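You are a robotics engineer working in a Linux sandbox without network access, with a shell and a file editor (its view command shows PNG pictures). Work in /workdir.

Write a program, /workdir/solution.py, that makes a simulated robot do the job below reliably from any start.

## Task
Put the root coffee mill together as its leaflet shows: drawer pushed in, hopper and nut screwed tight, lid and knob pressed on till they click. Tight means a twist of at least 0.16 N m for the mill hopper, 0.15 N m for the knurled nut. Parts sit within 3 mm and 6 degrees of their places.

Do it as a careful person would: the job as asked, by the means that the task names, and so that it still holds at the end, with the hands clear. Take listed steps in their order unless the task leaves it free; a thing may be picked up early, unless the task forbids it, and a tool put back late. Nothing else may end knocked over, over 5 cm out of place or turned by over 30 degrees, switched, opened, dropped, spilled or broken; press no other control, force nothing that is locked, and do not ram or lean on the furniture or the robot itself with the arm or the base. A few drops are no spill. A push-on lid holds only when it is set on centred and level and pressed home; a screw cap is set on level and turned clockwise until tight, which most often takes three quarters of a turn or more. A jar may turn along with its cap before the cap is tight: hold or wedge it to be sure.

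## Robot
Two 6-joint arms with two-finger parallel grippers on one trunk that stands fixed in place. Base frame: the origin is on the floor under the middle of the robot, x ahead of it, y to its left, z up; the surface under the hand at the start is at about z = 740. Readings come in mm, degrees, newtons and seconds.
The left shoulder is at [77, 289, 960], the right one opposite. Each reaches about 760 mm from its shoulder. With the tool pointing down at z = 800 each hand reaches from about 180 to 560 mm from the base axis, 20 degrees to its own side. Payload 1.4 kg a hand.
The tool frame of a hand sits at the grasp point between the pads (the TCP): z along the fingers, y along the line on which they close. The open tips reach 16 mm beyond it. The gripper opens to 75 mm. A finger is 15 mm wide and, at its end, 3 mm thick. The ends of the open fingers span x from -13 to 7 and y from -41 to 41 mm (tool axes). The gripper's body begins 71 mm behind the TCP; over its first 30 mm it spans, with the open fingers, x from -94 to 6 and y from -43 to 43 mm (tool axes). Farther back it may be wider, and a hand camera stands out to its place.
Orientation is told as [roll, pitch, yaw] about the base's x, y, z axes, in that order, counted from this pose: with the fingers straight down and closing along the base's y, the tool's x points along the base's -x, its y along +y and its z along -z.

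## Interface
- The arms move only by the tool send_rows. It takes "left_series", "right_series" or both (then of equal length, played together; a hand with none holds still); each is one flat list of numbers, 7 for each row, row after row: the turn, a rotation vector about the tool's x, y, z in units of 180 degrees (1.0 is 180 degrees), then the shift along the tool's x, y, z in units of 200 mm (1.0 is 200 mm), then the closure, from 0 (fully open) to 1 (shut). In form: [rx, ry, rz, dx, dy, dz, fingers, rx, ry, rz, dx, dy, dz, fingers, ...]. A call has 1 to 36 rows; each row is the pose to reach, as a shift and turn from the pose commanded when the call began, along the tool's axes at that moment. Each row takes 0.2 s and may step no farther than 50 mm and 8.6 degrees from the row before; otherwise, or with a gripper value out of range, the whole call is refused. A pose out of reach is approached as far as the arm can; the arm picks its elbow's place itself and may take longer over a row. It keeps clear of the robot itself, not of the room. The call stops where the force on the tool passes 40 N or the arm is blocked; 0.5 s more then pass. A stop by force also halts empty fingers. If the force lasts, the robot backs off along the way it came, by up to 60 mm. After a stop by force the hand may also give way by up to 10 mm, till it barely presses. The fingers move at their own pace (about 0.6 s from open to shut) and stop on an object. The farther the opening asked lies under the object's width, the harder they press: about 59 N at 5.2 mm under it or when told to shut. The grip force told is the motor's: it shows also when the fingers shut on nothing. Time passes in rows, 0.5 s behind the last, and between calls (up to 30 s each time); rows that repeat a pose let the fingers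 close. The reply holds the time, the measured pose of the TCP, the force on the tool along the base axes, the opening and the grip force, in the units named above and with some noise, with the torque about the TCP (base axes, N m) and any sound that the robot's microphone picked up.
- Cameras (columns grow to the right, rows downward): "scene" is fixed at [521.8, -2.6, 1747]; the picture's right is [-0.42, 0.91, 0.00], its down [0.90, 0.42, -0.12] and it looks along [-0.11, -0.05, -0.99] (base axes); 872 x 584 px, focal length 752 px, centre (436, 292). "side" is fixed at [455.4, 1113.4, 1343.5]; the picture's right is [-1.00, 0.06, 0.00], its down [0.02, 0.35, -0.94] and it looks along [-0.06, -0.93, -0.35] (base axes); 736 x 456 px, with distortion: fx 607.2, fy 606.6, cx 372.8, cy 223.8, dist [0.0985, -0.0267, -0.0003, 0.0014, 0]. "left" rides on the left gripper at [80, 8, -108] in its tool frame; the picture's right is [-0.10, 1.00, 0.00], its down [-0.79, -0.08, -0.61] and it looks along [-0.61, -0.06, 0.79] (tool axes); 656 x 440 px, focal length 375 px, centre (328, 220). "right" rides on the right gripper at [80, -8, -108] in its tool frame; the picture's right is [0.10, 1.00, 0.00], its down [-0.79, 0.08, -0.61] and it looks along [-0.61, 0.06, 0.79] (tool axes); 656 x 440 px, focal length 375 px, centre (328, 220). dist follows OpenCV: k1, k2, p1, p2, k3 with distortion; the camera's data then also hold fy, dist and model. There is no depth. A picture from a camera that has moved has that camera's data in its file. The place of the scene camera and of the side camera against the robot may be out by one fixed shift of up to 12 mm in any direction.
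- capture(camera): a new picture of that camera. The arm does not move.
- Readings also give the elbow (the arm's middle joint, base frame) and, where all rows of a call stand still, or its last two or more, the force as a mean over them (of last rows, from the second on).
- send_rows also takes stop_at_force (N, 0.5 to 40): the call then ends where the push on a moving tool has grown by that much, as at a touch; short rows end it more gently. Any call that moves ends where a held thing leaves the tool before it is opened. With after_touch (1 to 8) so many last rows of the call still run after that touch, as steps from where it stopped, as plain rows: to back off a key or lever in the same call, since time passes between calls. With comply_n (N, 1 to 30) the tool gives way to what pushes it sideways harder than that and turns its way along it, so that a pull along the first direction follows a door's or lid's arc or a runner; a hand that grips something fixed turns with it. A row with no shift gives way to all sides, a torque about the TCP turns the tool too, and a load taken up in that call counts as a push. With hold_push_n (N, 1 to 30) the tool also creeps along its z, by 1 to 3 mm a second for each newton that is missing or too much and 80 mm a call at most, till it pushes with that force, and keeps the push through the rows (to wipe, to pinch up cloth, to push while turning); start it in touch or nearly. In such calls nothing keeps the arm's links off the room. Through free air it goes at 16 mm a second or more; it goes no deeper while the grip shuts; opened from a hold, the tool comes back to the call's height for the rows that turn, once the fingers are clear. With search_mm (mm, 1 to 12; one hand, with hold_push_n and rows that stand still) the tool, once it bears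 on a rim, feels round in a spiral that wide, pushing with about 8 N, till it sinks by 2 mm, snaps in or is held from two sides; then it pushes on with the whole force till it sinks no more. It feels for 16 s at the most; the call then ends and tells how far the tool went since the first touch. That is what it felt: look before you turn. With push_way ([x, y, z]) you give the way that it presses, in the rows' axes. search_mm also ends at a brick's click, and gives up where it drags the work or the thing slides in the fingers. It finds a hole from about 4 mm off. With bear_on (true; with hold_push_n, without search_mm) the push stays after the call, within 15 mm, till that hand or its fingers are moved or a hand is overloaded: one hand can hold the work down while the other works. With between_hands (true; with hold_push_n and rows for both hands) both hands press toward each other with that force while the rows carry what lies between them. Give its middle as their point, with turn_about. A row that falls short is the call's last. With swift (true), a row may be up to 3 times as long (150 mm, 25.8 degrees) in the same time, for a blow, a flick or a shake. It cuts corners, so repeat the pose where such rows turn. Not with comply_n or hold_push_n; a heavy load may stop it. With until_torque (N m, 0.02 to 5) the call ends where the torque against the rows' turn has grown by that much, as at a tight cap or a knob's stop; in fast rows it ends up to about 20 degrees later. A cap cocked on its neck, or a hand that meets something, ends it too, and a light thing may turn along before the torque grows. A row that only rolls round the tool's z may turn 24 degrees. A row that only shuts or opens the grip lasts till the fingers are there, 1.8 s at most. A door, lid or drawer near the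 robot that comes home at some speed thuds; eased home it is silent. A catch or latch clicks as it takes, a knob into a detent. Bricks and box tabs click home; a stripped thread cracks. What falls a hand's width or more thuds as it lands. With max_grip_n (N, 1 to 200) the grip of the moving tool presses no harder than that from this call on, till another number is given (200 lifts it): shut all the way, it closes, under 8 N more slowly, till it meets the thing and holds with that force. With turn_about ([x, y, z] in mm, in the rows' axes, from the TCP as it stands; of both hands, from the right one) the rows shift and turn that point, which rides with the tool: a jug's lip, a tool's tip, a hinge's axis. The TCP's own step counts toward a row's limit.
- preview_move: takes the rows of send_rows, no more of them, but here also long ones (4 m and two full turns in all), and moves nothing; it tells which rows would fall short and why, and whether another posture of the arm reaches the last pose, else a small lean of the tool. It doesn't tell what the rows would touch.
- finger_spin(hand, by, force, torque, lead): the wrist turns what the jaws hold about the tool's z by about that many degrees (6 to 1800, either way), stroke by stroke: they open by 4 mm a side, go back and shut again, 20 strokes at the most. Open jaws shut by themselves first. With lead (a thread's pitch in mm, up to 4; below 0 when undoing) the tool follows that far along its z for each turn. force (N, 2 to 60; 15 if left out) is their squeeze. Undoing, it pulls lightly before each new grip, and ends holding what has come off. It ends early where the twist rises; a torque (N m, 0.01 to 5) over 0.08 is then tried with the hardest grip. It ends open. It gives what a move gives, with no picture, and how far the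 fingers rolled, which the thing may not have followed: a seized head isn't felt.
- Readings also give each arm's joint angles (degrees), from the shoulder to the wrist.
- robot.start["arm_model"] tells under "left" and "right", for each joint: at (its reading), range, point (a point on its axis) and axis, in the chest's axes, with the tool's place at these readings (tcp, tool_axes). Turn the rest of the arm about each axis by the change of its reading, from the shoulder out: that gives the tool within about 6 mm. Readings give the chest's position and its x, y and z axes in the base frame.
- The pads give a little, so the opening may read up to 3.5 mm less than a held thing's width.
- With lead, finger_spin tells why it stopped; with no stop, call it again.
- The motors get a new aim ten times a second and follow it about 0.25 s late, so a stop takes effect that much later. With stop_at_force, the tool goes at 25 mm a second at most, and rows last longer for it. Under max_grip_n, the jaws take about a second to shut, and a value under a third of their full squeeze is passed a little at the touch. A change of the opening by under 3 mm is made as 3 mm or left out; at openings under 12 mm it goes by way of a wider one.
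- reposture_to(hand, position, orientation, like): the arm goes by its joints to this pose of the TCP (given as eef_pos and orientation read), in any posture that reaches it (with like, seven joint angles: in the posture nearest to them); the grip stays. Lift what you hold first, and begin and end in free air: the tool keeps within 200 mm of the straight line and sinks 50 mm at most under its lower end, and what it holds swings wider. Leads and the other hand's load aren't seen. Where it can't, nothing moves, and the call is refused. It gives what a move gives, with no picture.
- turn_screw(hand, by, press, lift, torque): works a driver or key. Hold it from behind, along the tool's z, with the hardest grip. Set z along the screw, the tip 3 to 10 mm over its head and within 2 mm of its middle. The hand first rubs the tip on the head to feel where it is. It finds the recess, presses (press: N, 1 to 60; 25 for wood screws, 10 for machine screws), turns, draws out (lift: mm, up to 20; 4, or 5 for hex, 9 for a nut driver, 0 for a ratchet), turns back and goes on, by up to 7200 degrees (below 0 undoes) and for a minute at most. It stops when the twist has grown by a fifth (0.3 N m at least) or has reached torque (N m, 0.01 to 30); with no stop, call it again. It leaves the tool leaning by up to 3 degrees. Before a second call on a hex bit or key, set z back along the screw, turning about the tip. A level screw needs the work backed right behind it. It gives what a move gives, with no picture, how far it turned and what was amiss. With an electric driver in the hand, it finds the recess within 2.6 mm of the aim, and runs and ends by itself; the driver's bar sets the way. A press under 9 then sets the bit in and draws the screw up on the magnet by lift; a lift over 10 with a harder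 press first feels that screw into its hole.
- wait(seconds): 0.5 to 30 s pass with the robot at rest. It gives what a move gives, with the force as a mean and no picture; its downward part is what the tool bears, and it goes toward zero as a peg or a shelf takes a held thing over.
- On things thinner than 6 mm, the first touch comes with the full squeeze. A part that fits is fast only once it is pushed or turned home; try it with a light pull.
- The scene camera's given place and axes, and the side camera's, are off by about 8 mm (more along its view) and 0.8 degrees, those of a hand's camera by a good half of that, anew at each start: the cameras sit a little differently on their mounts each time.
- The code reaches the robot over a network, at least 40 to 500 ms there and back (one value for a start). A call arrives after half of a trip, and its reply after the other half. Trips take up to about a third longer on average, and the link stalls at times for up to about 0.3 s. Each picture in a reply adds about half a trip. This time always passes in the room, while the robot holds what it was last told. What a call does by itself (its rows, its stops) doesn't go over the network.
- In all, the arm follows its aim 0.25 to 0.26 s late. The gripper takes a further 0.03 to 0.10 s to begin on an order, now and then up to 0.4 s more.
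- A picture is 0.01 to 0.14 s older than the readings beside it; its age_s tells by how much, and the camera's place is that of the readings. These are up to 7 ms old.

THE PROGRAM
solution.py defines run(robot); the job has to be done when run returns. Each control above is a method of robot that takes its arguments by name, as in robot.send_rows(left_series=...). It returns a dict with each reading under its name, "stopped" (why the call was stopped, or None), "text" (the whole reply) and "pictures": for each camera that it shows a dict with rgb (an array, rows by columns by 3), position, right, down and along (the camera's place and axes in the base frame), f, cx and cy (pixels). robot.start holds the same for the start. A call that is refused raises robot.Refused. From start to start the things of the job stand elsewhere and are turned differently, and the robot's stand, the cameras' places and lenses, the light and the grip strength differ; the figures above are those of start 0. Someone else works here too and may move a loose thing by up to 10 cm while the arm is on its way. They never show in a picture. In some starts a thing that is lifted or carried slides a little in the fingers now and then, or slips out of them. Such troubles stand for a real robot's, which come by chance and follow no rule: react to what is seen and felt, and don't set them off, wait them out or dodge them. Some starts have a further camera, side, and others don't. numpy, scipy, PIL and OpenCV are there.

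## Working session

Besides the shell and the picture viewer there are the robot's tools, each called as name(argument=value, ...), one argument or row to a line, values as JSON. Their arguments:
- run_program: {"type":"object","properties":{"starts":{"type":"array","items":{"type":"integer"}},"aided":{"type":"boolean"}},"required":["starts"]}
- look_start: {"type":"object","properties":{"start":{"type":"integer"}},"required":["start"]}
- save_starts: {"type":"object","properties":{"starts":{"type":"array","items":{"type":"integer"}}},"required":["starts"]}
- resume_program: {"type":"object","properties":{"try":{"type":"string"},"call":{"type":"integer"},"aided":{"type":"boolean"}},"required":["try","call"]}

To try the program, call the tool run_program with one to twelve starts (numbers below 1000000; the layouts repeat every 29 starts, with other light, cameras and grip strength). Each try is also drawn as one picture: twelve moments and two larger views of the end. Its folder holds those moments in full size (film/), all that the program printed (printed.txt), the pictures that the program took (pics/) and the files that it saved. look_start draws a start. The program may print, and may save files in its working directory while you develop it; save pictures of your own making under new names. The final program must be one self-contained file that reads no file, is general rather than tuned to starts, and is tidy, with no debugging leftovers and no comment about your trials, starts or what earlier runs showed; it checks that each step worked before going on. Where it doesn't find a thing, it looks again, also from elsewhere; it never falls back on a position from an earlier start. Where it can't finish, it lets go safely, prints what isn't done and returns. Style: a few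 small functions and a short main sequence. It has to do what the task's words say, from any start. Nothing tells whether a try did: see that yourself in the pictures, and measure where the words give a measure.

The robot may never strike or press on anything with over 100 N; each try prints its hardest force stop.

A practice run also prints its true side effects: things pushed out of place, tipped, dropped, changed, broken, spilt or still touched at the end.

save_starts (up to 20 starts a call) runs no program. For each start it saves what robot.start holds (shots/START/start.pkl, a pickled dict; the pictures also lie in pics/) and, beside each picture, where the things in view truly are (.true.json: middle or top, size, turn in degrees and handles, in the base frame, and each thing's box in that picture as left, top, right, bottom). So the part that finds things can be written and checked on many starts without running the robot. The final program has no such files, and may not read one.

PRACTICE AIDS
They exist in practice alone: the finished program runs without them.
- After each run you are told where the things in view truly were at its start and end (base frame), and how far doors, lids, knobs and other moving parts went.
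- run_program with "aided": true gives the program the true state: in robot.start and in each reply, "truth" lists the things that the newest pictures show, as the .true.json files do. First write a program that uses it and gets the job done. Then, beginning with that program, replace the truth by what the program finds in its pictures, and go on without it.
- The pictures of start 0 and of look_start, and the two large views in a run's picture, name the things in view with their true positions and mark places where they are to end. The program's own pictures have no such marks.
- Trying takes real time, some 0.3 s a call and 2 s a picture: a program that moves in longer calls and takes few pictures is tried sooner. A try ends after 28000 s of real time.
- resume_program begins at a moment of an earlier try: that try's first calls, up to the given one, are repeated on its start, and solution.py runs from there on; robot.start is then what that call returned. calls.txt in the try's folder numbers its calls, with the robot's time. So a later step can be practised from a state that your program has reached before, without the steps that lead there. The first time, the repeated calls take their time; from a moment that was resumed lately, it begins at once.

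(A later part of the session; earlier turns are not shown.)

run_program(
  starts=[116,124,125,129,137,139,140,142,117,118,120,126],
)

```text
start 116: the program ran to its end; ended at 2223 s after 680 calls; force stops 0; side effects: none; picture: runs/049_start116/film.png
truly, at the start (base frame, mm): mill drawer middle [452.0, 117.0, 758.0], turned -143.0 degrees; burr spindle middle [376.0, -180.0, 794.0], turned -166.0 degrees; ring burr middle [597.0, -118.0, 748.0], turned 80.0 degrees; spacer ring middle [425.0, 39.0, 744.0], turned -42.0 degrees; mill crank middle [332.0, 39.0, 753.0], turned 14.0 degrees; mill hopper middle [651.0, -40.0, 765.0], turned -172.0 degrees; hopper lid middle [403.0, -62.0, 749.0], turned -170.0 degrees; knurled nut middle [280.0, -126.0, 748.0], turned 88.0 degrees; crank knob middle [581.0, 102.0, 754.0], turned -159.0 degrees; vent cowl middle [206.0, -475.0, 755.0], turned -135.0 degrees; roof peg middle [181.0, -380.0, 760.0], turned -135.0 degrees; roof peg middle [147.0, -414.0, 760.0], turned -135.0 degrees; peg block middle [164.0, -397.0, 751.0], turned -135.0 degrees; root drying tray middle [83.0, -507.0, 751.0], turned -135.0 degrees; leaf drying tray middle [65.0, -305.0, 751.0], turned -135.0 degrees; spindle block middle [376.0, -180.0, 748.0], turned -166.0 degrees
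truly, at the end (base frame, mm): mill drawer middle [480.0, -98.0, 770.0], turned -135.0 degrees; burr spindle middle [493.0, -111.0, 856.0], turned 38.0 degrees; ring burr middle [493.0, -111.0, 828.0], turned 128.0 degrees; spacer ring middle [493.0, -111.0, 887.0], turned -71.0 degrees; mill crank middle [470.0, -134.0, 905.0], turned -135.0 degrees; mill hopper middle [493.0, -111.0, 845.0], turned -84.0 degrees; hopper lid middle [493.0, -111.0, 874.0], turned 142.0 degrees; knurled nut middle [492.0, -112.0, 909.0], turned -47.0 degrees; crank knob middle [446.0, -157.0, 915.0], turned -121.0 degrees; roof peg middle [147.0, -414.0, 760.0], turned -135.0 degrees; root drying tray middle [83.0, -507.0, 751.0], turned -135.0 degrees; vent cowl middle [206.0, -475.0, 755.0], turned -135.0 degrees; roof peg middle [181.0, -380.0, 760.0], turned -135.0 degrees; peg block middle [164.0, -397.0, 751.0], turned -135.0 degrees; leaf drying tray middle [65.0, -305.0, 751.0], turned -135.0 degrees; drying safe leaflet middle [156.0, -863.0, 873.0], turned -135.0 degrees
truly, parts that move: yellow mailer right inner wall turns from 90 (shut) to 0 (open) degrees: 0 at the start, 0 to 0 on the way, 0 at the end; yellow mailer right wall top turns from 90 (shut) to 0 (open) degrees: 0 at the start, 0 to 0 on the way, 0 at the end; yellow mailer right lid wing turns from 90 (shut) to 0 (open) degrees: 0 at the start, 0 to 0 on the way, 0 at the end
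Trouble with the crank: the right arm did not arrive: stopped in row 8 (right hand): the held thing left the tool; the commanded pose is now the measured one
The mill is put together.

start 124: the program ran to its end; ended at 3138 s after 955 calls; force stops 0; side effects: none; picture: runs/049_start124/film.png
truly, at the start (base frame, mm): mill drawer middle [511.0, 97.0, 758.0], turned 46.0 degrees; burr spindle middle [423.0, -150.0, 794.0], turned -164.0 degrees; ring burr middle [485.0, -316.0, 748.0], turned 98.0 degrees; spacer ring middle [387.0, -255.0, 744.0], turned 42.0 degrees; mill crank middle [443.0, 32.0, 753.0], turned -54.0 degrees; mill hopper middle [672.0, -91.0, 765.0], turned 130.0 degrees; hopper lid middle [357.0, -8.0, 749.0], turned -66.0 degrees; knurled nut middle [649.0, 47.0, 748.0], turned 9.0 degrees; crank knob middle [608.0, 160.0, 754.0], turned 120.0 degrees; spindle block middle [423.0, -150.0, 748.0], turned -164.0 degrees; roof peg middle [216.0, -345.0, 760.0], turned -135.0 degrees; leaf drying tray middle [100.0, -270.0, 751.0], turned -135.0 degrees; peg block middle [199.0, -362.0, 751.0], turned -135.0 degrees; roof peg middle [182.0, -379.0, 760.0], turned -135.0 degrees; vent cowl middle [242.0, -440.0, 755.0], turned -135.0 degrees
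truly, at the end (base frame, mm): mill drawer middle [515.0, -62.0, 770.0], turned -135.0 degrees; burr spindle middle [528.0, -76.0, 856.0], turned -141.0 degrees; ring burr middle [528.0, -75.0, 828.0], turned 128.0 degrees; spacer ring middle [528.0, -76.0, 887.0], turned 71.0 degrees; mill crank middle [505.0, -99.0, 905.0], turned -135.0 degrees; mill hopper middle [528.0, -76.0, 845.0], turned -107.0 degrees; hopper lid middle [528.0, -76.0, 874.0], turned -80.0 degrees; knurled nut middle [528.0, -76.0, 909.0], turned -41.0 degrees; crank knob middle [482.0, -123.0, 915.0], turned 153.0 degrees; root drying tray middle [118.0, -472.0, 751.0], turned -135.0 degrees; roof peg middle [182.0, -379.0, 760.0], turned -135.0 degrees; vent cowl middle [242.0, -440.0, 755.0], turned -135.0 degrees; roof peg middle [216.0, -345.0, 760.0], turned -135.0 degrees; peg block middle [199.0, -362.0, 751.0], turned -135.0 degrees; flower drying tray middle [-6.0, -376.0, 751.0], turned -135.0 degrees; drying safe leaflet middle [191.0, -828.0, 873.0], turned -135.0 degrees
truly, parts that move: yellow mailer right inner wall turns from 90 (shut) to 0 (open) degrees: 0 at the start, 0 to 0 on the way, 0 at the end; yellow mailer right wall top turns from 90 (shut) to 0 (open) degrees: 0 at the start, 0 to 0 on the way, 0 at the end; yellow mailer right outer wall turns from 90 (shut) to 0 (open) degrees: -0 at the start, -0 to -0 on the way, -0 at the end
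Trouble with the drawer: the left arm did not arrive: stopped in row 7 (left hand): the held thing left the tool; the commanded pose is now the measured one
Trouble with the drawer: the way for the drawer could not be cleared
Trouble with the nut: the left arm did not arrive: stopped in row 9 (left hand): the held thing left the tool; the commanded pose is now the measured one
The mill is put together.

start 125: the program ran to its end; ended at 2148 s after 722 calls; force stops 0; side effects: none; picture: runs/049_start125/film.png
truly, at the start (base frame, mm): mill drawer middle [537.0, 79.0, 758.0], turned -68.0 degrees; burr spindle middle [388.0, -200.0, 794.0], turned -161.0 degrees; ring burr middle [418.0, 160.0, 748.0], turned 65.0 degrees; spacer ring middle [424.0, -102.0, 744.0], turned -90.0 degrees; mill crank middle [535.0, -209.0, 753.0], turned -92.0 degrees; mill hopper middle [670.0, 113.0, 765.0], turned -33.0 degrees; hopper lid middle [380.0, -4.0, 749.0], turned 162.0 degrees; knurled nut middle [470.0, -14.0, 748.0], turned 133.0 degrees; crank knob middle [504.0, 213.0, 754.0], turned -54.0 degrees; spindle block middle [388.0, -200.0, 748.0], turned -161.0 degrees; roof peg middle [216.0, -345.0, 760.0], turned -135.0 degrees; leaf drying tray middle [100.0, -270.0, 751.0], turned -135.0 degrees; peg block middle [199.0, -362.0, 751.0], turned -135.0 degrees; roof peg middle [182.0, -379.0, 760.0], turned -135.0 degrees; vent cowl middle [242.0, -440.0, 755.0], turned -135.0 degrees
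truly, at the end (base frame, mm): mill drawer middle [516.0, -62.0, 770.0], turned -135.0 degrees; burr spindle middle [528.0, -76.0, 856.0], turned -142.0 degrees; ring burr middle [528.0, -75.0, 828.0], turned 49.0 degrees; spacer ring middle [528.0, -76.0, 887.0], turned -91.0 degrees; mill crank middle [505.0, -99.0, 905.0], turned -135.0 degrees; mill hopper middle [528.0, -76.0, 845.0], turned 75.0 degrees; hopper lid middle [528.0, -76.0, 874.0], turned 146.0 degrees; knurled nut middle [528.0, -76.0, 909.0], turned 22.0 degrees; crank knob middle [482.0, -122.0, 915.0], turned -23.0 degrees; root drying tray middle [118.0, -472.0, 751.0], turned -135.0 degrees; roof peg middle [182.0, -379.0, 760.0], turned -135.0 degrees; vent cowl middle [242.0, -440.0, 755.0], turned -135.0 degrees; peg block middle [199.0, -362.0, 751.0], turned -135.0 degrees; roof peg middle [216.0, -345.0, 760.0], turned -135.0 degrees; flower drying tray middle [-6.0, -376.0, 751.0], turned -135.0 degrees; drying safe leaflet middle [191.0, -828.0, 873.0], turned -135.0 degrees
truly, parts that move: yellow mailer right inner wall turns from 90 (shut) to 0 (open) degrees: 0 at the start, 0 to 0 on the way, 0 at the end; yellow mailer right wall top turns from 90 (shut) to 0 (open) degrees: 0 at the start, 0 to 0 on the way, 0 at the end; yellow mailer right outer wall turns from 90 (shut) to 0 (open) degrees: -0 at the start, -0 to -0 on the way, -0 at the end; yellow mailer right back ear turns from 90 (shut) to 0 (open) degrees: 0 at the start, 0 to 0 on the way, 0 at the end
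The mill is put together.

start 129: the program ran to its end; ended at 2093 s after 759 calls; force stops 0; side effects: none; picture: runs/049_start129/film.png
truly, at the start (base frame, mm): mill drawer middle [556.0, 115.0, 758.0], turned -55.0 degrees; burr spindle middle [388.0, -169.0, 794.0], turned -137.0 degrees; ring burr middle [435.0, -247.0, 748.0], turned 114.0 degrees; spacer ring middle [293.0, -234.0, 744.0], turned -64.0 degrees; mill crank middle [228.0, -123.0, 753.0], turned 74.0 degrees; mill hopper middle [656.0, 58.0, 765.0], turned 172.0 degrees; hopper lid middle [345.0, 1.0, 749.0], turned 14.0 degrees; knurled nut middle [398.0, -94.0, 748.0], turned -137.0 degrees; crank knob middle [618.0, -87.0, 754.0], turned 18.0 degrees; spindle block middle [388.0, -169.0, 748.0], turned -137.0 degrees; roof peg middle [216.0, -345.0, 760.0], turned -135.0 degrees; peg block middle [199.0, -362.0, 751.0], turned -135.0 degrees; roof peg middle [182.0, -379.0, 760.0], turned -135.0 degrees; vent cowl middle [242.0, -440.0, 755.0], turned -135.0 degrees; leaf drying tray middle [100.0, -270.0, 751.0], turned -135.0 degrees; coffee mill leaflet middle [700.0, -238.0, 873.0], turned -126.0 degrees
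truly, at the end (base frame, mm): mill drawer middle [516.0, -62.0, 770.0], turned -135.0 degrees; burr spindle middle [528.0, -76.0, 856.0], turned 38.0 degrees; ring burr middle [529.0, -75.0, 828.0], turned 130.0 degrees; spacer ring middle [528.0, -76.0, 887.0], turned -106.0 degrees; mill crank middle [505.0, -99.0, 905.0], turned -135.0 degrees; mill hopper middle [528.0, -76.0, 845.0], turned -50.0 degrees; hopper lid middle [528.0, -76.0, 874.0], turned -2.0 degrees; knurled nut middle [528.0, -76.0, 909.0], turned 6.0 degrees; crank knob middle [481.0, -122.0, 915.0], turned -15.0 degrees; root drying tray middle [118.0, -472.0, 751.0], turned -135.0 degrees; roof peg middle [182.0, -379.0, 760.0], turned -135.0 degrees; vent cowl middle [242.0, -440.0, 755.0], turned -135.0 degrees; peg block middle [199.0, -362.0, 751.0], turned -135.0 degrees; roof peg middle [216.0, -345.0, 760.0], turned -135.0 degrees; drying safe leaflet middle [191.0, -828.0, 873.0], turned -135.0 degrees; leaf drying tray middle [100.0, -270.0, 751.0], turned -135.0 degrees
truly, parts that move: yellow mailer right inner wall turns from 90 (shut) to 0 (open) degrees: 0 at the start, 0 to 0 on the way, 0 at the end
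The mill is put together.

start 137: the program ran to its end; ended at 1594 s after 542 calls; force stops 0; side effects: none; picture: runs/049_start137/film.png
truly, at the start (base frame, mm): mill drawer middle [369.0, 71.0, 758.0], turned -146.0 degrees; burr spindle middle [473.0, -233.0, 794.0], turned -125.0 degrees; ring burr middle [221.0, -218.0, 748.0], turned 55.0 degrees; spacer ring middle [376.0, -78.0, 744.0], turned -161.0 degrees; mill crank middle [462.0, 5.0, 753.0], turned 149.0 degrees; mill hopper middle [594.0, -7.0, 765.0], turned 152.0 degrees; hopper lid middle [324.0, -276.0, 749.0], turned 154.0 degrees; knurled nut middle [556.0, -179.0, 748.0], turned 13.0 degrees; crank knob middle [292.0, -16.0, 754.0], turned 25.0 degrees; spindle block middle [473.0, -233.0, 748.0], turned -125.0 degrees; roof peg middle [181.0, -380.0, 760.0], turned -135.0 degrees; peg block middle [164.0, -397.0, 751.0], turned -135.0 degrees; roof peg middle [147.0, -414.0, 760.0], turned -135.0 degrees; vent cowl middle [206.0, -475.0, 755.0], turned -135.0 degrees; coffee mill leaflet middle [667.0, -286.0, 873.0], turned -135.0 degrees; leaf drying tray middle [65.0, -305.0, 751.0], turned -135.0 degrees
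truly, at the end (base frame, mm): mill drawer middle [479.0, -98.0, 770.0], turned -135.0 degrees; burr spindle middle [493.0, -111.0, 856.0], turned -53.0 degrees; ring burr middle [493.0, -111.0, 828.0], turned 146.0 degrees; spacer ring middle [493.0, -111.0, 887.0], turned 170.0 degrees; mill crank middle [469.0, -134.0, 905.0], turned -136.0 degrees; mill hopper middle [493.0, -111.0, 845.0], turned -55.0 degrees; hopper lid middle [493.0, -111.0, 874.0], turned 137.0 degrees; knurled nut middle [492.0, -112.0, 909.0], turned 90.0 degrees; crank knob middle [445.0, -157.0, 915.0], turned -21.0 degrees; roof peg middle [147.0, -414.0, 760.0], turned -135.0 degrees; vent cowl middle [206.0, -475.0, 755.0], turned -135.0 degrees; root drying tray middle [83.0, -507.0, 751.0], turned -135.0 degrees; roof peg middle [181.0, -380.0, 760.0], turned -135.0 degrees; peg block middle [164.0, -397.0, 751.0], turned -135.0 degrees; flower drying tray middle [-41.0, -412.0, 751.0], turned -135.0 degrees; leaf drying tray middle [65.0, -305.0, 751.0], turned -135.0 degrees
truly, parts that move: yellow mailer right inner wall turns from 90 (shut) to 0 (open) degrees: 0 at the start, 0 to 0 on the way, 0 at the end; yellow mailer right wall top turns from 90 (shut) to 0 (open) degrees: 0 at the start, 0 to 0 on the way, 0 at the end; yellow mailer right back ear turns from 90 (shut) to 0 (open) degrees: 0 at the start, 0 to 0 on the way, 0 at the end
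The mill is put together.

start 139: the program ran to its end; ended at 1965 s after 644 calls; force stops 0; side effects: none; picture: runs/049_start139/film.png
truly, at the start (base frame, mm): mill drawer middle [398.0, 2.0, 758.0], turned 71.0 degrees; burr spindle middle [395.0, -219.0, 794.0], turned -112.0 degrees; ring burr middle [274.0, -314.0, 748.0], turned -172.0 degrees; spacer ring middle [361.0, -100.0, 744.0], turned -45.0 degrees; mill crank middle [502.0, 138.0, 753.0], turned -27.0 degrees; mill hopper middle [613.0, 25.0, 765.0], turned -141.0 degrees; hopper lid middle [252.0, -139.0, 749.0], turned -149.0 degrees; knurled nut middle [599.0, -130.0, 748.0], turned 76.0 degrees; crank knob middle [513.0, 8.0, 754.0], turned -163.0 degrees; spindle block middle [395.0, -219.0, 748.0], turned -112.0 degrees; roof peg middle [181.0, -380.0, 760.0], turned -135.0 degrees; peg block middle [164.0, -397.0, 751.0], turned -135.0 degrees; roof peg middle [147.0, -414.0, 760.0], turned -135.0 degrees; vent cowl middle [206.0, -475.0, 755.0], turned -135.0 degrees; leaf drying tray middle [65.0, -305.0, 751.0], turned -135.0 degrees; coffee mill leaflet middle [670.0, -286.0, 873.0], turned -137.0 degrees
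truly, at the end (base frame, mm): mill drawer middle [480.0, -97.0, 770.0], turned -135.0 degrees; burr spindle middle [493.0, -111.0, 856.0], turned -49.0 degrees; ring burr middle [493.0, -111.0, 828.0], turned -85.0 degrees; spacer ring middle [493.0, -111.0, 888.0], turned -73.0 degrees; mill crank middle [470.0, -135.0, 905.0], turned -133.0 degrees; mill hopper middle [493.0, -111.0, 845.0], turned 23.0 degrees; hopper lid middle [493.0, -111.0, 874.0], turned 165.0 degrees; knurled nut middle [492.0, -112.0, 909.0], turned 138.0 degrees; crank knob middle [448.0, -159.0, 915.0], turned -179.0 degrees; root drying tray middle [83.0, -507.0, 751.0], turned -135.0 degrees; roof peg middle [147.0, -414.0, 760.0], turned -135.0 degrees; vent cowl middle [206.0, -475.0, 755.0], turned -135.0 degrees; roof peg middle [181.0, -380.0, 760.0], turned -135.0 degrees; peg block middle [164.0, -397.0, 751.0], turned -135.0 degrees; leaf drying tray middle [65.0, -305.0, 751.0], turned -135.0 degrees; drying safe leaflet middle [156.0, -863.0, 873.0], turned -135.0 degrees
truly, parts that move: yellow mailer right inner wall turns from 90 (shut) to 0 (open) degrees: 0 at the start, 0 to 0 on the way, 0 at the end; yellow mailer right wall top turns from 90 (shut) to 0 (open) degrees: 0 at the start, 0 to 0 on the way, 0 at the end; yellow mailer right back ear turns from 90 (shut) to 0 (open) degrees: 0 at the start, 0 to 0 on the way, 0 at the end; yellow mailer right outer wall turns from 90 (shut) to 0 (open) degrees: -0 at the start, -0 to -0 on the way, -0 at the end
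Trouble with the drawer: the drawer has shifted in the fingers
The mill is put together.

start 140: the program ran to its end; ended at 1798 s after 619 calls; force stops 0; side effects: none; picture: runs/049_start140/film.png
truly, at the start (base frame, mm): mill drawer middle [484.0, -17.0, 758.0], turned -83.0 degrees; burr spindle middle [358.0, -293.0, 794.0], turned -154.0 degrees; ring burr middle [301.0, -128.0, 748.0], turned 29.0 degrees; spacer ring middle [273.0, -83.0, 744.0], turned -40.0 degrees; mill crank middle [207.0, -91.0, 753.0], turned 125.0 degrees; mill hopper middle [308.0, 14.0, 765.0], turned 1.0 degrees; hopper lid middle [501.0, -256.0, 749.0], turned 157.0 degrees; knurled nut middle [526.0, 124.0, 748.0], turned 35.0 degrees; crank knob middle [234.0, -37.0, 754.0], turned -51.0 degrees; spindle block middle [358.0, -293.0, 748.0], turned -154.0 degrees; roof peg middle [146.0, -416.0, 760.0], turned -135.0 degrees; peg block middle [129.0, -433.0, 751.0], turned -135.0 degrees; coffee mill leaflet middle [612.0, -368.0, 873.0], turned -133.0 degrees; vent cowl middle [171.0, -511.0, 755.0], turned -135.0 degrees; leaf drying tray middle [30.0, -341.0, 751.0], turned -135.0 degrees; root coffee carton middle [592.0, 243.0, 750.0], turned -38.0 degrees
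truly, at the end (base frame, mm): mill drawer middle [444.0, -133.0, 770.0], turned -135.0 degrees; burr spindle middle [457.0, -147.0, 856.0], turned 126.0 degrees; ring burr middle [458.0, -146.0, 828.0], turned 14.0 degrees; spacer ring middle [457.0, -147.0, 887.0], turned -90.0 degrees; mill crank middle [434.0, -169.0, 905.0], turned -137.0 degrees; mill hopper middle [457.0, -146.0, 845.0], turned 96.0 degrees; hopper lid middle [457.0, -146.0, 874.0], turned 156.0 degrees; knurled nut middle [457.0, -147.0, 909.0], turned -50.0 degrees; crank knob middle [409.0, -192.0, 915.0], turned -124.0 degrees; vent cowl middle [171.0, -511.0, 755.0], turned -135.0 degrees; roof peg middle [146.0, -416.0, 760.0], turned -135.0 degrees; root drying tray middle [47.0, -542.0, 751.0], turned -135.0 degrees; peg block middle [129.0, -433.0, 751.0], turned -135.0 degrees; leaf drying tray middle [30.0, -341.0, 751.0], turned -135.0 degrees; flower drying tray middle [-76.0, -447.0, 751.0], turned -135.0 degrees; drying safe leaflet middle [121.0, -899.0, 873.0], turned -135.0 degrees
truly, parts that move: yellow mailer right inner wall turns from 90 (shut) to 0 (open) degrees: 0 at the start, 0 to 0 on the way, 0 at the end; yellow mailer right wall top turns from 90 (shut) to 0 (open) degrees: 0 at the start, 0 to 0 on the way, 0 at the end; yellow mailer right outer wall turns from 90 (shut) to 0 (open) degrees: -0 at the start, -0 to -0 on the way, -0 at the end; yellow mailer right back ear turns from 90 (shut) to 0 (open) degrees: 0 at the start, 0 to 0 on the way, 0 at the end
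The mill is put together.

start 142: the program ran to its end; ended at 2279 s after 680 calls; force stops 0; side effects: none; picture: runs/049_start142/film.png
truly, at the start (base frame, mm): mill drawer middle [542.0, 2.0, 758.0], turned -119.0 degrees; burr spindle middle [404.0, -223.0, 794.0], turned -133.0 degrees; ring burr middle [314.0, -61.0, 748.0], turned -160.0 degrees; spacer ring middle [451.0, -189.0, 744.0], turned 63.0 degrees; mill crank middle [395.0, 70.0, 753.0], turned 44.0 degrees; mill hopper middle [644.0, -111.0, 765.0], turned 50.0 degrees; hopper lid middle [496.0, -297.0, 749.0], turned 121.0 degrees; knurled nut middle [442.0, -20.0, 748.0], turned 106.0 degrees; crank knob middle [638.0, 63.0, 754.0], turned -108.0 degrees; vent cowl middle [206.0, -475.0, 755.0], turned -135.0 degrees; roof peg middle [181.0, -380.0, 760.0], turned -135.0 degrees; peg block middle [164.0, -397.0, 751.0], turned -135.0 degrees; root drying tray middle [83.0, -507.0, 751.0], turned -135.0 degrees; spindle block middle [404.0, -223.0, 748.0], turned -133.0 degrees; drying safe leaflet middle [156.0, -863.0, 873.0], turned -135.0 degrees
truly, at the end (base frame, mm): mill drawer middle [480.0, -97.0, 770.0], turned -135.0 degrees; burr spindle middle [493.0, -111.0, 856.0], turned 41.0 degrees; ring burr middle [493.0, -111.0, 828.0], turned -175.0 degrees; spacer ring middle [493.0, -111.0, 887.0], turned 32.0 degrees; mill crank middle [470.0, -134.0, 905.0], turned -136.0 degrees; mill hopper middle [493.0, -111.0, 845.0], turned 159.0 degrees; hopper lid middle [493.0, -111.0, 874.0], turned 151.0 degrees; knurled nut middle [492.0, -112.0, 909.0], turned -103.0 degrees; crank knob middle [446.0, -158.0, 915.0], turned -14.0 degrees;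 root drying tray middle [83.0, -507.0, 751.0], turned -135.0 degrees; vent cowl middle [206.0, -475.0, 755.0], turned -135.0 degrees; roof peg middle [181.0, -380.0, 760.0], turned -135.0 degrees; peg block middle [164.0, -397.0, 751.0], turned -135.0 degrees; drying safe leaflet middle [156.0, -863.0, 873.0], turned -135.0 degrees
truly, parts that move: yellow mailer right inner wall turns from 90 (shut) to 0 (open) degrees: 0 at the start, 0 to 0 on the way, 0 at the end; yellow mailer right wall top turns from 90 (shut) to 0 (open) degrees: 0 at the start, 0 to 0 on the way, 0 at the end; yellow mailer right back ear turns from 90 (shut) to 0 (open) degrees: 0 at the start, 0 to 0 on the way, 0 at the end
Trouble with the knob: the fingers missed the knob
The mill is put together.

start 117: the program ran to its end; ended at 2146 s after 664 calls; force stops 0; side effects: none; picture: runs/049_start117/film.png
truly, at the start (base frame, mm): mill drawer middle [339.0, 186.0, 758.0], turned -129.0 degrees; burr spindle middle [550.0, -151.0, 794.0], turned -86.0 degrees; ring burr middle [532.0, 205.0, 748.0], turned -170.0 degrees; spacer ring middle [426.0, -133.0, 744.0], turned 165.0 degrees; mill crank middle [390.0, -3.0, 753.0], turned 105.0 degrees; mill hopper middle [639.0, -28.0, 765.0], turned 43.0 degrees; hopper lid middle [307.0, -96.0, 749.0], turned 22.0 degrees; knurled nut middle [455.0, 136.0, 748.0], turned 28.0 degrees; crank knob middle [598.0, 131.0, 754.0], turned -83.0 degrees; leaf drying tray middle [362.0, -420.0, 751.0], turned -90.0 degrees; root coffee carton middle [347.0, 390.0, 750.0], turned 7.0 degrees; flower drying tray middle [362.0, -570.0, 751.0], turned -90.0 degrees; roof peg middle [497.0, -439.0, 760.0],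 turned -90.0 degrees; roof peg middle [497.0, -391.0, 760.0], turned -90.0 degrees; peg block middle [497.0, -415.0, 751.0], turned -90.0 degrees; wrapped soap middle [492.0, 395.0, 749.0], turned -5.0 degrees
truly, at the end (base frame, mm): mill drawer middle [508.0, 20.0, 770.0], turned -90.0 degrees; burr spindle middle [527.0, 20.0, 856.0], turned 172.0 degrees; ring burr middle [527.0, 20.0, 828.0], turned 175.0 degrees; spacer ring middle [527.0, 20.0, 888.0], turned 165.0 degrees; mill crank middle [526.0, -13.0, 906.0], turned -91.0 degrees; mill hopper middle [527.0, 20.0, 845.0], turned -113.0 degrees; hopper lid middle [527.0, 20.0, 874.0], turned 49.0 degrees; knurled nut middle [527.0, 19.0, 909.0], turned -114.0 degrees; crank knob middle [526.0, -46.0, 915.0], turned -9.0 degrees; yellow mailer right front ear middle [321.0, 571.0, 741.0], turned to -0.0 degrees (shut 90.0, open 0.0); root coffee carton middle [347.0, 390.0, 750.0], turned 7.0 degrees; flower drying tray middle [362.0, -570.0, 751.0], turned -90.0 degrees; leaf drying tray middle [362.0, -420.0, 751.0], turned -90.0 degrees; yellow mailer front wall middle [320.0, 690.0, 741.0], turned to 0.0 degrees (shut 90.0, open 0.0); yellow mailer right wall top middle [405.0, 527.0, 741.0], turned to 0.0 degrees (shut 90.0, open 0.0); yellow mailer right inner wall middle [405.0, 494.0, 741.0], turned to 0.0 degrees (shut 90.0, open 0.0)
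truly, parts that move: yellow mailer front wall turns from 90 (shut) to 0 (open) degrees: 0 at the start, 0 to 0 on the way, 0 at the end; yellow mailer right wall top turns from 90 (shut) to 0 (open) degrees: 0 at the start, 0 to 0 on the way, 0 at the end; yellow mailer right inner wall turns from 90 (shut) to 0 (open) degrees: 0 at the start, 0 to 0 on the way, 0 at the end; yellow mailer right outer wall turns from 90 (shut) to 0 (open) degrees: -0 at the start, -0 to -0 on the way, -0 at the end; yellow mailer right front ear turns from 90 (shut) to 0 (open) degrees: -0 at the start, -0 to -0 on the way, -0 at the end; yellow mailer right back ear turns from 90 (shut) to 0 (open) degrees: 0 at the start, 0 to 0 on the way, 0 at the end
The mill is put together.

start 118: the program ran to its end; ended at 2372 s after 730 calls; force stops 0; side effects: none; picture: runs/049_start118/film.png
truly, at the start (base frame, mm): mill drawer middle [594.0, 237.0, 758.0], turned 114.0 degrees; burr spindle middle [535.0, -161.0, 794.0], turned -94.0 degrees; ring burr middle [461.0, 129.0, 748.0], turned 80.0 degrees; spacer ring middle [599.0, -144.0, 744.0], turned -40.0 degrees; mill crank middle [433.0, -212.0, 753.0], turned 153.0 degrees; mill hopper middle [379.0, 152.0, 765.0], turned 7.0 degrees; hopper lid middle [359.0, 22.0, 749.0], turned 76.0 degrees; knurled nut middle [571.0, 118.0, 748.0], turned 138.0 degrees; crank knob middle [390.0, -68.0, 754.0], turned 150.0 degrees; leaf drying tray middle [362.0, -420.0, 751.0], turned -90.0 degrees; root coffee carton middle [347.0, 390.0, 750.0], turned 7.0 degrees; flower drying tray middle [362.0, -570.0, 751.0], turned -90.0 degrees; yellow mailer right front ear middle [322.0, 571.0, 741.0],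 turned to -0.0 degrees (shut 90.0, open 0.0); yellow mailer right inner wall middle [405.0, 494.0, 741.0], turned to 0.0 degrees (shut 90.0, open 0.0); yellow mailer right wall top middle [405.0, 527.0, 741.0], turned to 0.0 degrees (shut 90.0, open 0.0); roof peg middle [497.0, -439.0, 760.0], turned -90.0 degrees
truly, at the end (base frame, mm): mill drawer middle [508.0, 20.0, 770.0], turned -90.0 degrees; burr spindle middle [527.0, 19.0, 856.0], turned -8.0 degrees; ring burr middle [527.0, 19.0, 828.0], turned 66.0 degrees; spacer ring middle [527.0, 20.0, 887.0], turned -23.0 degrees; mill crank middle [526.0, -13.0, 906.0], turned -91.0 degrees; mill hopper middle [527.0, 20.0, 845.0], turned 130.0 degrees; hopper lid middle [527.0, 20.0, 874.0], turned 45.0 degrees; knurled nut middle [527.0, 19.0, 909.0], turned -102.0 degrees; crank knob middle [526.0, -46.0, 915.0], turned 179.0 degrees; yellow mailer right front ear middle [322.0, 571.0, 741.0], turned to -0.0 degrees (shut 90.0, open 0.0); flower drying tray middle [362.0, -570.0, 751.0], turned -90.0 degrees; leaf drying tray middle [362.0, -420.0, 751.0], turned -90.0 degrees; yellow mailer front wall middle [321.0, 690.0, 741.0], turned to 0.0 degrees (shut 90.0, open 0.0); root coffee carton middle [347.0, 390.0, 750.0], turned 7.0 degrees; yellow mailer right wall top middle [405.0, 527.0, 741.0], turned to 0.0 degrees (shut 90.0, open 0.0); yellow mailer right outer wall middle [405.0, 561.0, 741.0], turned to -0.0 degrees (shut 90.0, open 0.0)
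truly, parts that move: yellow mailer right front ear turns from 90 (shut) to 0 (open) degrees: -0 at the start, -0 to -0 on the way, -0 at the end; yellow mailer right inner wall turns from 90 (shut) to 0 (open) degrees: 0 at the start, 0 to 0 on the way, 0 at the end; yellow mailer right wall top turns from 90 (shut) to 0 (open) degrees: 0 at the start, 0 to 0 on the way, 0 at the end; yellow mailer front wall turns from 90 (shut) to 0 (open) degrees: 0 at the start, 0 to 0 on the way, 0 at the end; yellow mailer right outer wall turns from 90 (shut) to 0 (open) degrees: -0 at the start, -0 to -0 on the way, -0 at the end; yellow mailer right back ear turns from 90 (shut) to 0 (open) degrees: 0 at the start, 0 to 0 on the way, 0 at the end; yellow mailer right lid wing turns from 90 (shut) to 0 (open) degrees: 0 at the start, 0 to 0 on the way, 0 at the end
The mill is put together.

start 120: the program ran to its end; ended at 2153 s after 710 calls; force stops 0; side effects: none; picture: runs/049_start120/film.png
truly, at the start (base frame, mm): mill drawer middle [367.0, 100.0, 758.0], turned -112.0 degrees; burr spindle middle [627.0, -8.0, 794.0], turned -101.0 degrees; ring burr middle [543.0, -199.0, 748.0], turned -101.0 degrees; spacer ring middle [298.0, -69.0, 744.0], turned -39.0 degrees; mill crank middle [378.0, -26.0, 753.0], turned 68.0 degrees; mill hopper middle [631.0, 213.0, 765.0], turned 12.0 degrees; hopper lid middle [467.0, -107.0, 749.0], turned 59.0 degrees; knurled nut middle [505.0, 319.0, 748.0], turned 173.0 degrees; crank knob middle [494.0, 232.0, 754.0], turned 141.0 degrees; root coffee carton middle [347.0, 490.0, 750.0], turned 7.0 degrees; yellow mailer right inner wall middle [405.0, 594.0, 741.0], turned to 0.0 degrees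 (shut 90.0, open 0.0); leaf drying tray middle [362.0, -320.0, 751.0], turned -90.0 degrees; yellow mailer right front ear middle [322.0, 671.0, 741.0], turned to -0.0 degrees (shut 90.0, open 0.0); yellow mailer right wall top middle [405.0, 627.0, 741.0], turned to 0.0 degrees (shut 90.0, open 0.0); wrapped soap middle [492.0, 495.0, 749.0], turned -5.0 degrees; roof peg middle [497.0, -291.0, 760.0], turned -90.0 degrees
truly, at the end (base frame, mm): mill drawer middle [508.0, 119.0, 770.0], turned -90.0 degrees; burr spindle middle [527.0, 120.0, 856.0], turned -8.0 degrees; ring burr middle [527.0, 120.0, 828.0], turned -66.0 degrees; spacer ring middle [527.0, 120.0, 887.0], turned 4.0 degrees; mill crank middle [527.0, 87.0, 905.0], turned -91.0 degrees; mill hopper middle [527.0, 120.0, 845.0], turned 119.0 degrees; hopper lid middle [527.0, 120.0, 874.0], turned 89.0 degrees; knurled nut middle [527.0, 119.0, 909.0], turned -123.0 degrees; crank knob middle [526.0, 54.0, 915.0], turned -146.0 degrees; flower drying tray middle [362.0, -470.0, 751.0], turned -90.0 degrees; leaf drying tray middle [362.0, -320.0, 751.0], turned -90.0 degrees
truly, parts that move: yellow mailer right inner wall turns from 90 (shut) to 0 (open) degrees: 0 at the start, 0 to 0 on the way, 0 at the end; yellow mailer right front ear turns from 90 (shut) to 0 (open) degrees: -0 at the start, -0 to -0 on the way, -0 at the end; yellow mailer right wall top turns from 90 (shut) to 0 (open) degrees: 0 at the start, 0 to 0 on the way, 0 at the end; yellow mailer right outer wall turns from 90 (shut) to 0 (open) degrees: -0 at the start, -0 to -0 on the way, -0 at the end; yellow mailer right lid wing turns from 90 (shut) to 0 (open) degrees: 0 at the start, 0 to 0 on the way, 0 at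 the end
Trouble with the nut: the left arm did not arrive: stopped in row 8 (left hand): the held thing left the tool; the commanded pose is now the measured one
The mill is put together.

start 126: the program ran to its end; ended at 1763 s after 589 calls; force stops 0; side effects: none; picture: runs/049_start126/film.png
truly, at the start (base frame, mm): mill drawer middle [295.0, 358.0, 758.0], turned 93.0 degrees; burr spindle middle [428.0, 176.0, 794.0], turned -95.0 degrees; ring burr middle [258.0, 455.0, 748.0], turned 98.0 degrees; spacer ring middle [266.0, 167.0, 744.0], turned 129.0 degrees; mill crank middle [318.0, 99.0, 753.0], turned 96.0 degrees; mill hopper middle [457.0, 469.0, 765.0], turned 106.0 degrees; hopper lid middle [452.0, 17.0, 749.0], turned 161.0 degrees; knurled nut middle [372.0, 478.0, 748.0], turned -122.0 degrees; crank knob middle [523.0, 306.0, 754.0], turned 98.0 degrees; root drying tray middle [417.0, -250.0, 751.0], turned -90.0 degrees; flower drying tray middle [262.0, -270.0, 751.0], turned -90.0 degrees; roof peg middle [397.0, -139.0, 760.0], turned -90.0 degrees; vent cowl middle [482.0, -140.0, 755.0], turned -90.0 degrees; peg block middle [397.0, -115.0, 751.0], turned -90.0 degrees; roof peg middle [397.0, -91.0, 760.0], turned -90.0 degrees; leaf drying tray middle [262.0, -120.0, 751.0], turned -90.0 degrees
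truly, at the end (base frame, mm): mill drawer middle [408.0, 321.0, 770.0], turned -90.0 degrees; burr spindle middle [427.0, 320.0, 856.0], turned -7.0 degrees; ring burr middle [427.0, 320.0, 828.0], turned 99.0 degrees; spacer ring middle [427.0, 320.0, 887.0], turned -165.0 degrees; mill crank middle [427.0, 287.0, 905.0], turned -90.0 degrees; mill hopper middle [427.0, 320.0, 845.0], turned -128.0 degrees; hopper lid middle [427.0, 320.0, 874.0], turned -168.0 degrees; knurled nut middle [427.0, 319.0, 909.0], turned -88.0 degrees; crank knob middle [427.0, 254.0, 915.0], turned 82.0 degrees; root coffee carton middle [247.0, 690.0, 750.0], turned 7.0 degrees; safe roof middle [272.0, -655.0, 757.0], turned -90.0 degrees; flower drying tray middle [262.0, -270.0, 751.0], turned -90.0 degrees; mesh screen middle [457.0, -631.0, 799.0], turned 0.0 degrees
truly, parts that move: yellow mailer right inner wall turns from 90 (shut) to 0 (open) degrees: 0 at the start, 0 to 0 on the way, 0 at the end; yellow mailer right wall top turns from 90 (shut) to 0 (open) degrees: 0 at the start, 0 to 0 on the way, 0 at the end; yellow mailer right outer wall turns from 90 (shut) to 0 (open) degrees: -0 at the start, -0 to -0 on the way, -0 at the end
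Trouble with the knob: the fingers missed the knob
The mill is put together.
```

```bash
cd /workdir && ls && ls runs | tail -20 && wc -l src/*.py && cat dev/build.sh
```

```text
dev
pics
runs
shots
solution.py
src
start0
047_start63
047_start64
047_start70
048_start37
048_start41
048_start43
048_start70
048_start99
049_start116
049_start117
049_start118
049_start120
049_start124
049_start125
049_start126
049_start129
049_start137
049_start139
049_start140
049_start142
   139 src/1_geometry.py
   212 src/2_shapes.py
   260 src/3_vision.py
   240 src/4_arm.py
   279 src/5_bench.py
   450 src/6_plan.py
   389 src/7_hands.py
   397 src/8_job.py
  2366 total
#!/bin/bash
# usage: build.sh [extra files appended]
cd /workdir; cat src/[1-9]*.py > dev/sol.py; cp dev/sol.py solution.py
for f in "$@"; do cat $f >> solution.py; done
python3 -c "import ast;ast.parse(open('/workdir/solution.py').read())"
```

```bash
cd /workdir && for s in 124 142 126 139; do echo "=== $s"; grep "STEP\|CARRY\|TROUBLE\|EXAM\|INSPECT" runs/049_start$s/dbg.txt | cut -c1-200; done
```

```text
=== 124
[17] t=68 STEP slide_in drawer
[17] CARRY drawer left pitch 15 15 cost 5.2 tip 18 ('aside', array([303.3, -90.4]), 0)
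[33] TROUBLE the left arm did not arrive: stopped in row 7 (left hand): the held thing left the tool; the commanded pose is now the measured one
[46]    EXAM drawer True [517.7 103.  757.8] -> [503.5 114.2 757.8] tilt 0
[46] CARRY crank left pitch 10 10 cost 4.9 tip 1 ('aside', array([327.6, -58.3]), 0)
[61] CARRY drawer left pitch 30 30 cost 1.6 tip 10 SEAT
[63]    INSPECT drawer False
[72]    EXAM drawer True [517.7 102.6 757.8] -> [502.8 113.6 757.8] tilt 0
[72] CARRY drawer left pitch 30 30 cost 1.6 tip 10 SEAT
[74]    INSPECT drawer False
[83]    EXAM drawer True [517.9 103.1 757.8] -> [503.9 114.3 757.8] tilt 0
[83] CARRY drawer left pitch 30 30 cost 1.6 tip 10 SEAT
[85]    INSPECT drawer False
[94]    EXAM drawer True [516.6 103.8 757.8] -> [503.7 114.  757.8] tilt 0
[94] CARRY drawer left pitch 30 30 cost 1.6 tip 10 SEAT
[96]    INSPECT drawer False
[105]    EXAM drawer True [516.4 102.6 757.8] -> [506.6 111.5 757.8] tilt 0
[105] CARRY drawer left pitch 30 30 cost 1.6 tip 10 SEAT
[107]    INSPECT drawer False
[116]    EXAM drawer True [517.5 103.4 757.8] -> [504.  113.9 757.8] tilt 0
[116] CARRY drawer left pitch 30 30 cost 1.6 tip 10 SEAT
[118]    INSPECT drawer False
[127]    EXAM drawer True [517.8 103.  757.8] -> [503.5 114.1 757.8] tilt 0
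[127] CARRY drawer left pitch 30 30 cost 1.6 tip 10 SEAT
[129]    INSPECT drawer False
[138]    EXAM drawer True [516.4 102.5 757.8] -> [503.4 114.5 757.8] tilt 0
[138] CARRY drawer left pitch 30 30 cost 1.6 tip 10 SEAT
[140]    INSPECT drawer False
[149]    EXAM drawer True [517.6 102.3 757.8] -> [503.8 114.2 757.8] tilt 0
[149] CARRY drawer left pitch 30 30 cost 1.6 tip 10 SEAT
[151]    INSPECT drawer False
[160]    EXAM drawer True [517.5 102.9 757.8] -> [502.8 113.7 757.8] tilt 0
[160] CARRY drawer left pitch 30 30 cost 1.6 tip 10 SEAT
[162]    INSPECT drawer False
[171]    EXAM drawer True [517.2 102.4 757.8] -> [506.4 111.8 757.8] tilt 0
[171] CARRY drawer left pitch 30 30 cost 1.6 tip 10 SEAT
[173]    INSPECT drawer False
[173] TROUBLE the way for the drawer could not be cleared
[185]    EXAM drawer True [517.6 103.9 757.8] -> [503.5 114.6 757.8] tilt 0
[185] CARRY drawer left pitch 30 30 cost 1.6 tip 10 SEAT
[187]    INSPECT drawer False
[196]    EXAM drawer True [517.6 103.7 757.8] -> [503.1 114.6 757.8] tilt 0
[196] CARRY drawer left pitch 30 30 cost 1.6 tip 10 SEAT
[198]    INSPECT drawer False
[207]    EXAM drawer True [517.8 102.7 757.8] -> [503.1 113.3 757.8] tilt 0
[207] CARRY drawer left pitch 30 30 cost 1.6 tip 10 SEAT
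[209]    INSPECT drawer False
[218]    EXAM drawer True [517.6 102.5 757.8] -> [506.1 111.8 757.8] tilt 0
[218] CARRY drawer left pitch 30 30 cost 1.6 tip 10 SEAT
[220]    INSPECT drawer False
[229]    EXAM drawer True [517.7 102.6 757.8] -> [503.5 114.5 757.8] tilt 0
[229] CARRY drawer left pitch 30 30 cost 1.7 tip 10 SEAT
[231]    INSPECT drawer False
[240]    EXAM drawer True [517.2 102.3 757.8] -> [517.5 101.  757.8] tilt 0
[240] CARRY drawer left pitch 18 18 cost 7.2 tip 16 ('aside', array([ 255.6, -162.6]), 0)
[258] CARRY drawer right pitch 30 30 cost 3.6 tip 10 SEAT
[306] t=1214 STEP set_on spindle
[306] CARRY spindle right pitch 23 23 cost 1.3 tip 55 SEAT
[341] t=1339 STEP set_on burr
[341] CARRY burr right pitch 30 30 cost 2.6 tip 7 SEAT
[378] t=1433 STEP screw_hopper hopper
[378] CARRY hopper right pitch 45 45 cost 5.2 tip 22 SEAT
[472] t=1739 STEP press_on lid
[472] CARRY lid right pitch 30 30 cost 1.6 tip 10 SEAT
[512] t=1857 STEP set_on spacer
[512] CARRY spacer right pitch 30 30 cost 1.7 tip 2 SEAT
[548] t=1952 STEP set_crank crank
[554] CARRY crank right pitch 30 30 cost 2.0 tip 1 SEAT
[585] t=2061 STEP screw_nut nut
[585] CARRY nut left pitch 45 45 cost 4.6 tip 4 SEAT
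[601] TROUBLE the left arm did not arrive: stopped in row 9 (left hand): the held thing left the tool; the commanded pose is now the measured one
[614]    EXAM nut True [662.2  51.5 751.9] -> [657.9  46.6 748.5] tilt 0
[614] CARRY nut left pitch 45 45 cost 5.3 tip 4 SEAT
[880] t=2908 STEP press_knob knob
[896] CARRY knob left pitch 38 38 cost 2.6 tip 11 SEAT
[939] t=3086 STEP aim_crank crank
[955] t=3138 STEP let_go hands
=== 142
[17] t=71 STEP slide_in drawer
[17] CARRY nut right pitch 8 8 cost 4.1 tip 4 ('aside', array([ 368.8, -286. ]), 0)
[33] CARRY drawer left pitch 30 30 cost 1.7 tip 10 SEAT
[76] t=271 STEP set_on spindle
[76] CARRY spindle right pitch 15 15 cost 0.6 tip 55 SEAT
[102] t=341 STEP set_on burr
[102] CARRY burr right pitch 23 23 cost 1.9 tip 7 SEAT
[135] t=427 STEP screw_hopper hopper
[135] CARRY hopper right pitch 38 38 cost 3.2 tip 22 SEAT
[227] t=724 STEP press_on lid
[227] CARRY lid right pitch 23 23 cost 0.8 tip 10 SEAT
[266] t=850 STEP set_on spacer
[266] CARRY spacer right pitch 30 30 cost 1.8 tip 2 SEAT
[300] t=940 STEP set_crank crank
[306] CARRY crank right pitch 23 23 cost 1.2 tip 1 SEAT
[312] CARRY crank right pitch 23 23 cost 1.2 tip 1 SEAT
[317]    INSPECT crank False
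[324]    EXAM crank True [297.9  63.8 752.8] -> [291.3  64.8 752.8] tilt 0
[324] CARRY crank right pitch 15 15 cost 2.0 tip 1 SEAT
[364] t=1149 STEP screw_nut nut
[364] CARRY nut right pitch 23 23 cost 1.0 tip 4 SEAT
[533] t=1728 STEP press_knob knob
[547] CARRY knob left pitch 38 38 cost 3.0 tip 11 SEAT
[560] TROUBLE the fingers missed the knob
[572]    EXAM knob True [551.   86.8 752.9] -> [549.   90.8 752.9] tilt 91
[589] CARRY knob left pitch 20 45 cost 26.2 tip 7 ('aside', array([ 290.1, -178.5]), 66)
[616]    EXAM knob True [ 299.4 -194.   752.9] -> [ 298.7 -196.9  752.8] tilt 78
[616] CARRY knob right pitch -30 45 cost 6.9 tip 7 ('aside', array([344.2, -46.5]), 3)
[641]    EXAM knob True [350.7 -45.9 754.6] -> [348.4 -46.7 754.6] tilt 0
[641] CARRY knob right pitch 15 15 cost 0.4 tip 11 SEAT
[678] t=2270 STEP aim_crank crank
[680] t=2279 STEP let_go hands
=== 126
[16] t=62 STEP slide_in drawer
[16] CARRY drawer left pitch 0 0 cost 1.5 tip 26 SEAT
[54] t=183 STEP set_on spindle
[54] CARRY spindle left pitch 8 8 cost 0.2 tip 55 SEAT
[81] t=269 STEP set_on burr
[81] CARRY burr left pitch 15 15 cost 1.5 tip 7 SEAT
[113] t=347 STEP screw_hopper hopper
[113] CARRY hopper left pitch 15 15 cost 0.5 tip 22 SEAT
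[194] t=592 STEP press_on lid
[194] CARRY lid left pitch 15 15 cost 0.8 tip 10 SEAT
[235] t=706 STEP set_on spacer
[235] CARRY spacer left pitch 15 15 cost 0.4 tip 2 SEAT
[268] t=786 STEP set_crank crank
[274] CARRY crank left pitch 15 15 cost 0.5 tip 1 SEAT
[308] t=896 STEP screw_nut nut
[308] CARRY nut left pitch 15 15 cost 0.4 tip 4 SEAT
[501] t=1495 STEP press_knob knob
[513] CARRY knob left pitch 15 15 cost 0.8 tip 11 SEAT
[525] TROUBLE the fingers missed the knob
[536]    EXAM knob True [519.2 376.7 755.5] -> [514.5 375.  754.6] tilt 0
[549] CARRY knob left pitch 15 15 cost 0.5 tip 11 SEAT
[587] t=1755 STEP aim_crank crank
[589] t=1763 STEP let_go hands
=== 139
[17] t=67 STEP slide_in drawer
[17] CARRY drawer right pitch 15 15 cost 4.9 tip 10 SEAT
[39] TROUBLE the drawer has shifted in the fingers
[57]    EXAM drawer True [401.9   0.8 757.8] -> [403.3   0.9 757.8] tilt 0
[57] CARRY drawer right pitch 5 5 cost 4.5 tip 16 ('aside', array([ 338.8, -394.8]), 0)
[76] CARRY drawer right pitch 8 8 cost 1.0 tip 26 SEAT
[111] t=371 STEP set_on spindle
[111] CARRY spindle right pitch 15 15 cost 0.8 tip 55 SEAT
[144] t=448 STEP set_on burr
[144] CARRY burr right pitch 23 23 cost 2.6 tip 7 SEAT
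[173] t=522 STEP screw_hopper hopper
[173] CARRY hopper right pitch 45 45 cost 4.5 tip 22 SEAT
[261] t=800 STEP press_on lid
[261] CARRY lid right pitch 23 23 cost 1.1 tip 10 SEAT
[302] t=915 STEP set_on spacer
[302] CARRY spacer right pitch 23 23 cost 1.0 tip 2 SEAT
[339] t=1002 STEP set_crank crank
[345] CARRY crank left pitch 10 10 cost 4.9 tip 1 ('aside', array([314.6, -26.9]), 0)
[363] CARRY crank right pitch 23 23 cost 1.3 tip 1 SEAT
[398] t=1186 STEP screw_nut nut
[398] CARRY nut right pitch 45 45 cost 4.8 tip 4 SEAT
[575] t=1754 STEP press_knob knob
[604] CARRY knob right pitch 23 23 cost 1.4 tip 11 SEAT
[642] t=1957 STEP aim_crank crank
[644] t=1965 STEP let_go hands
```

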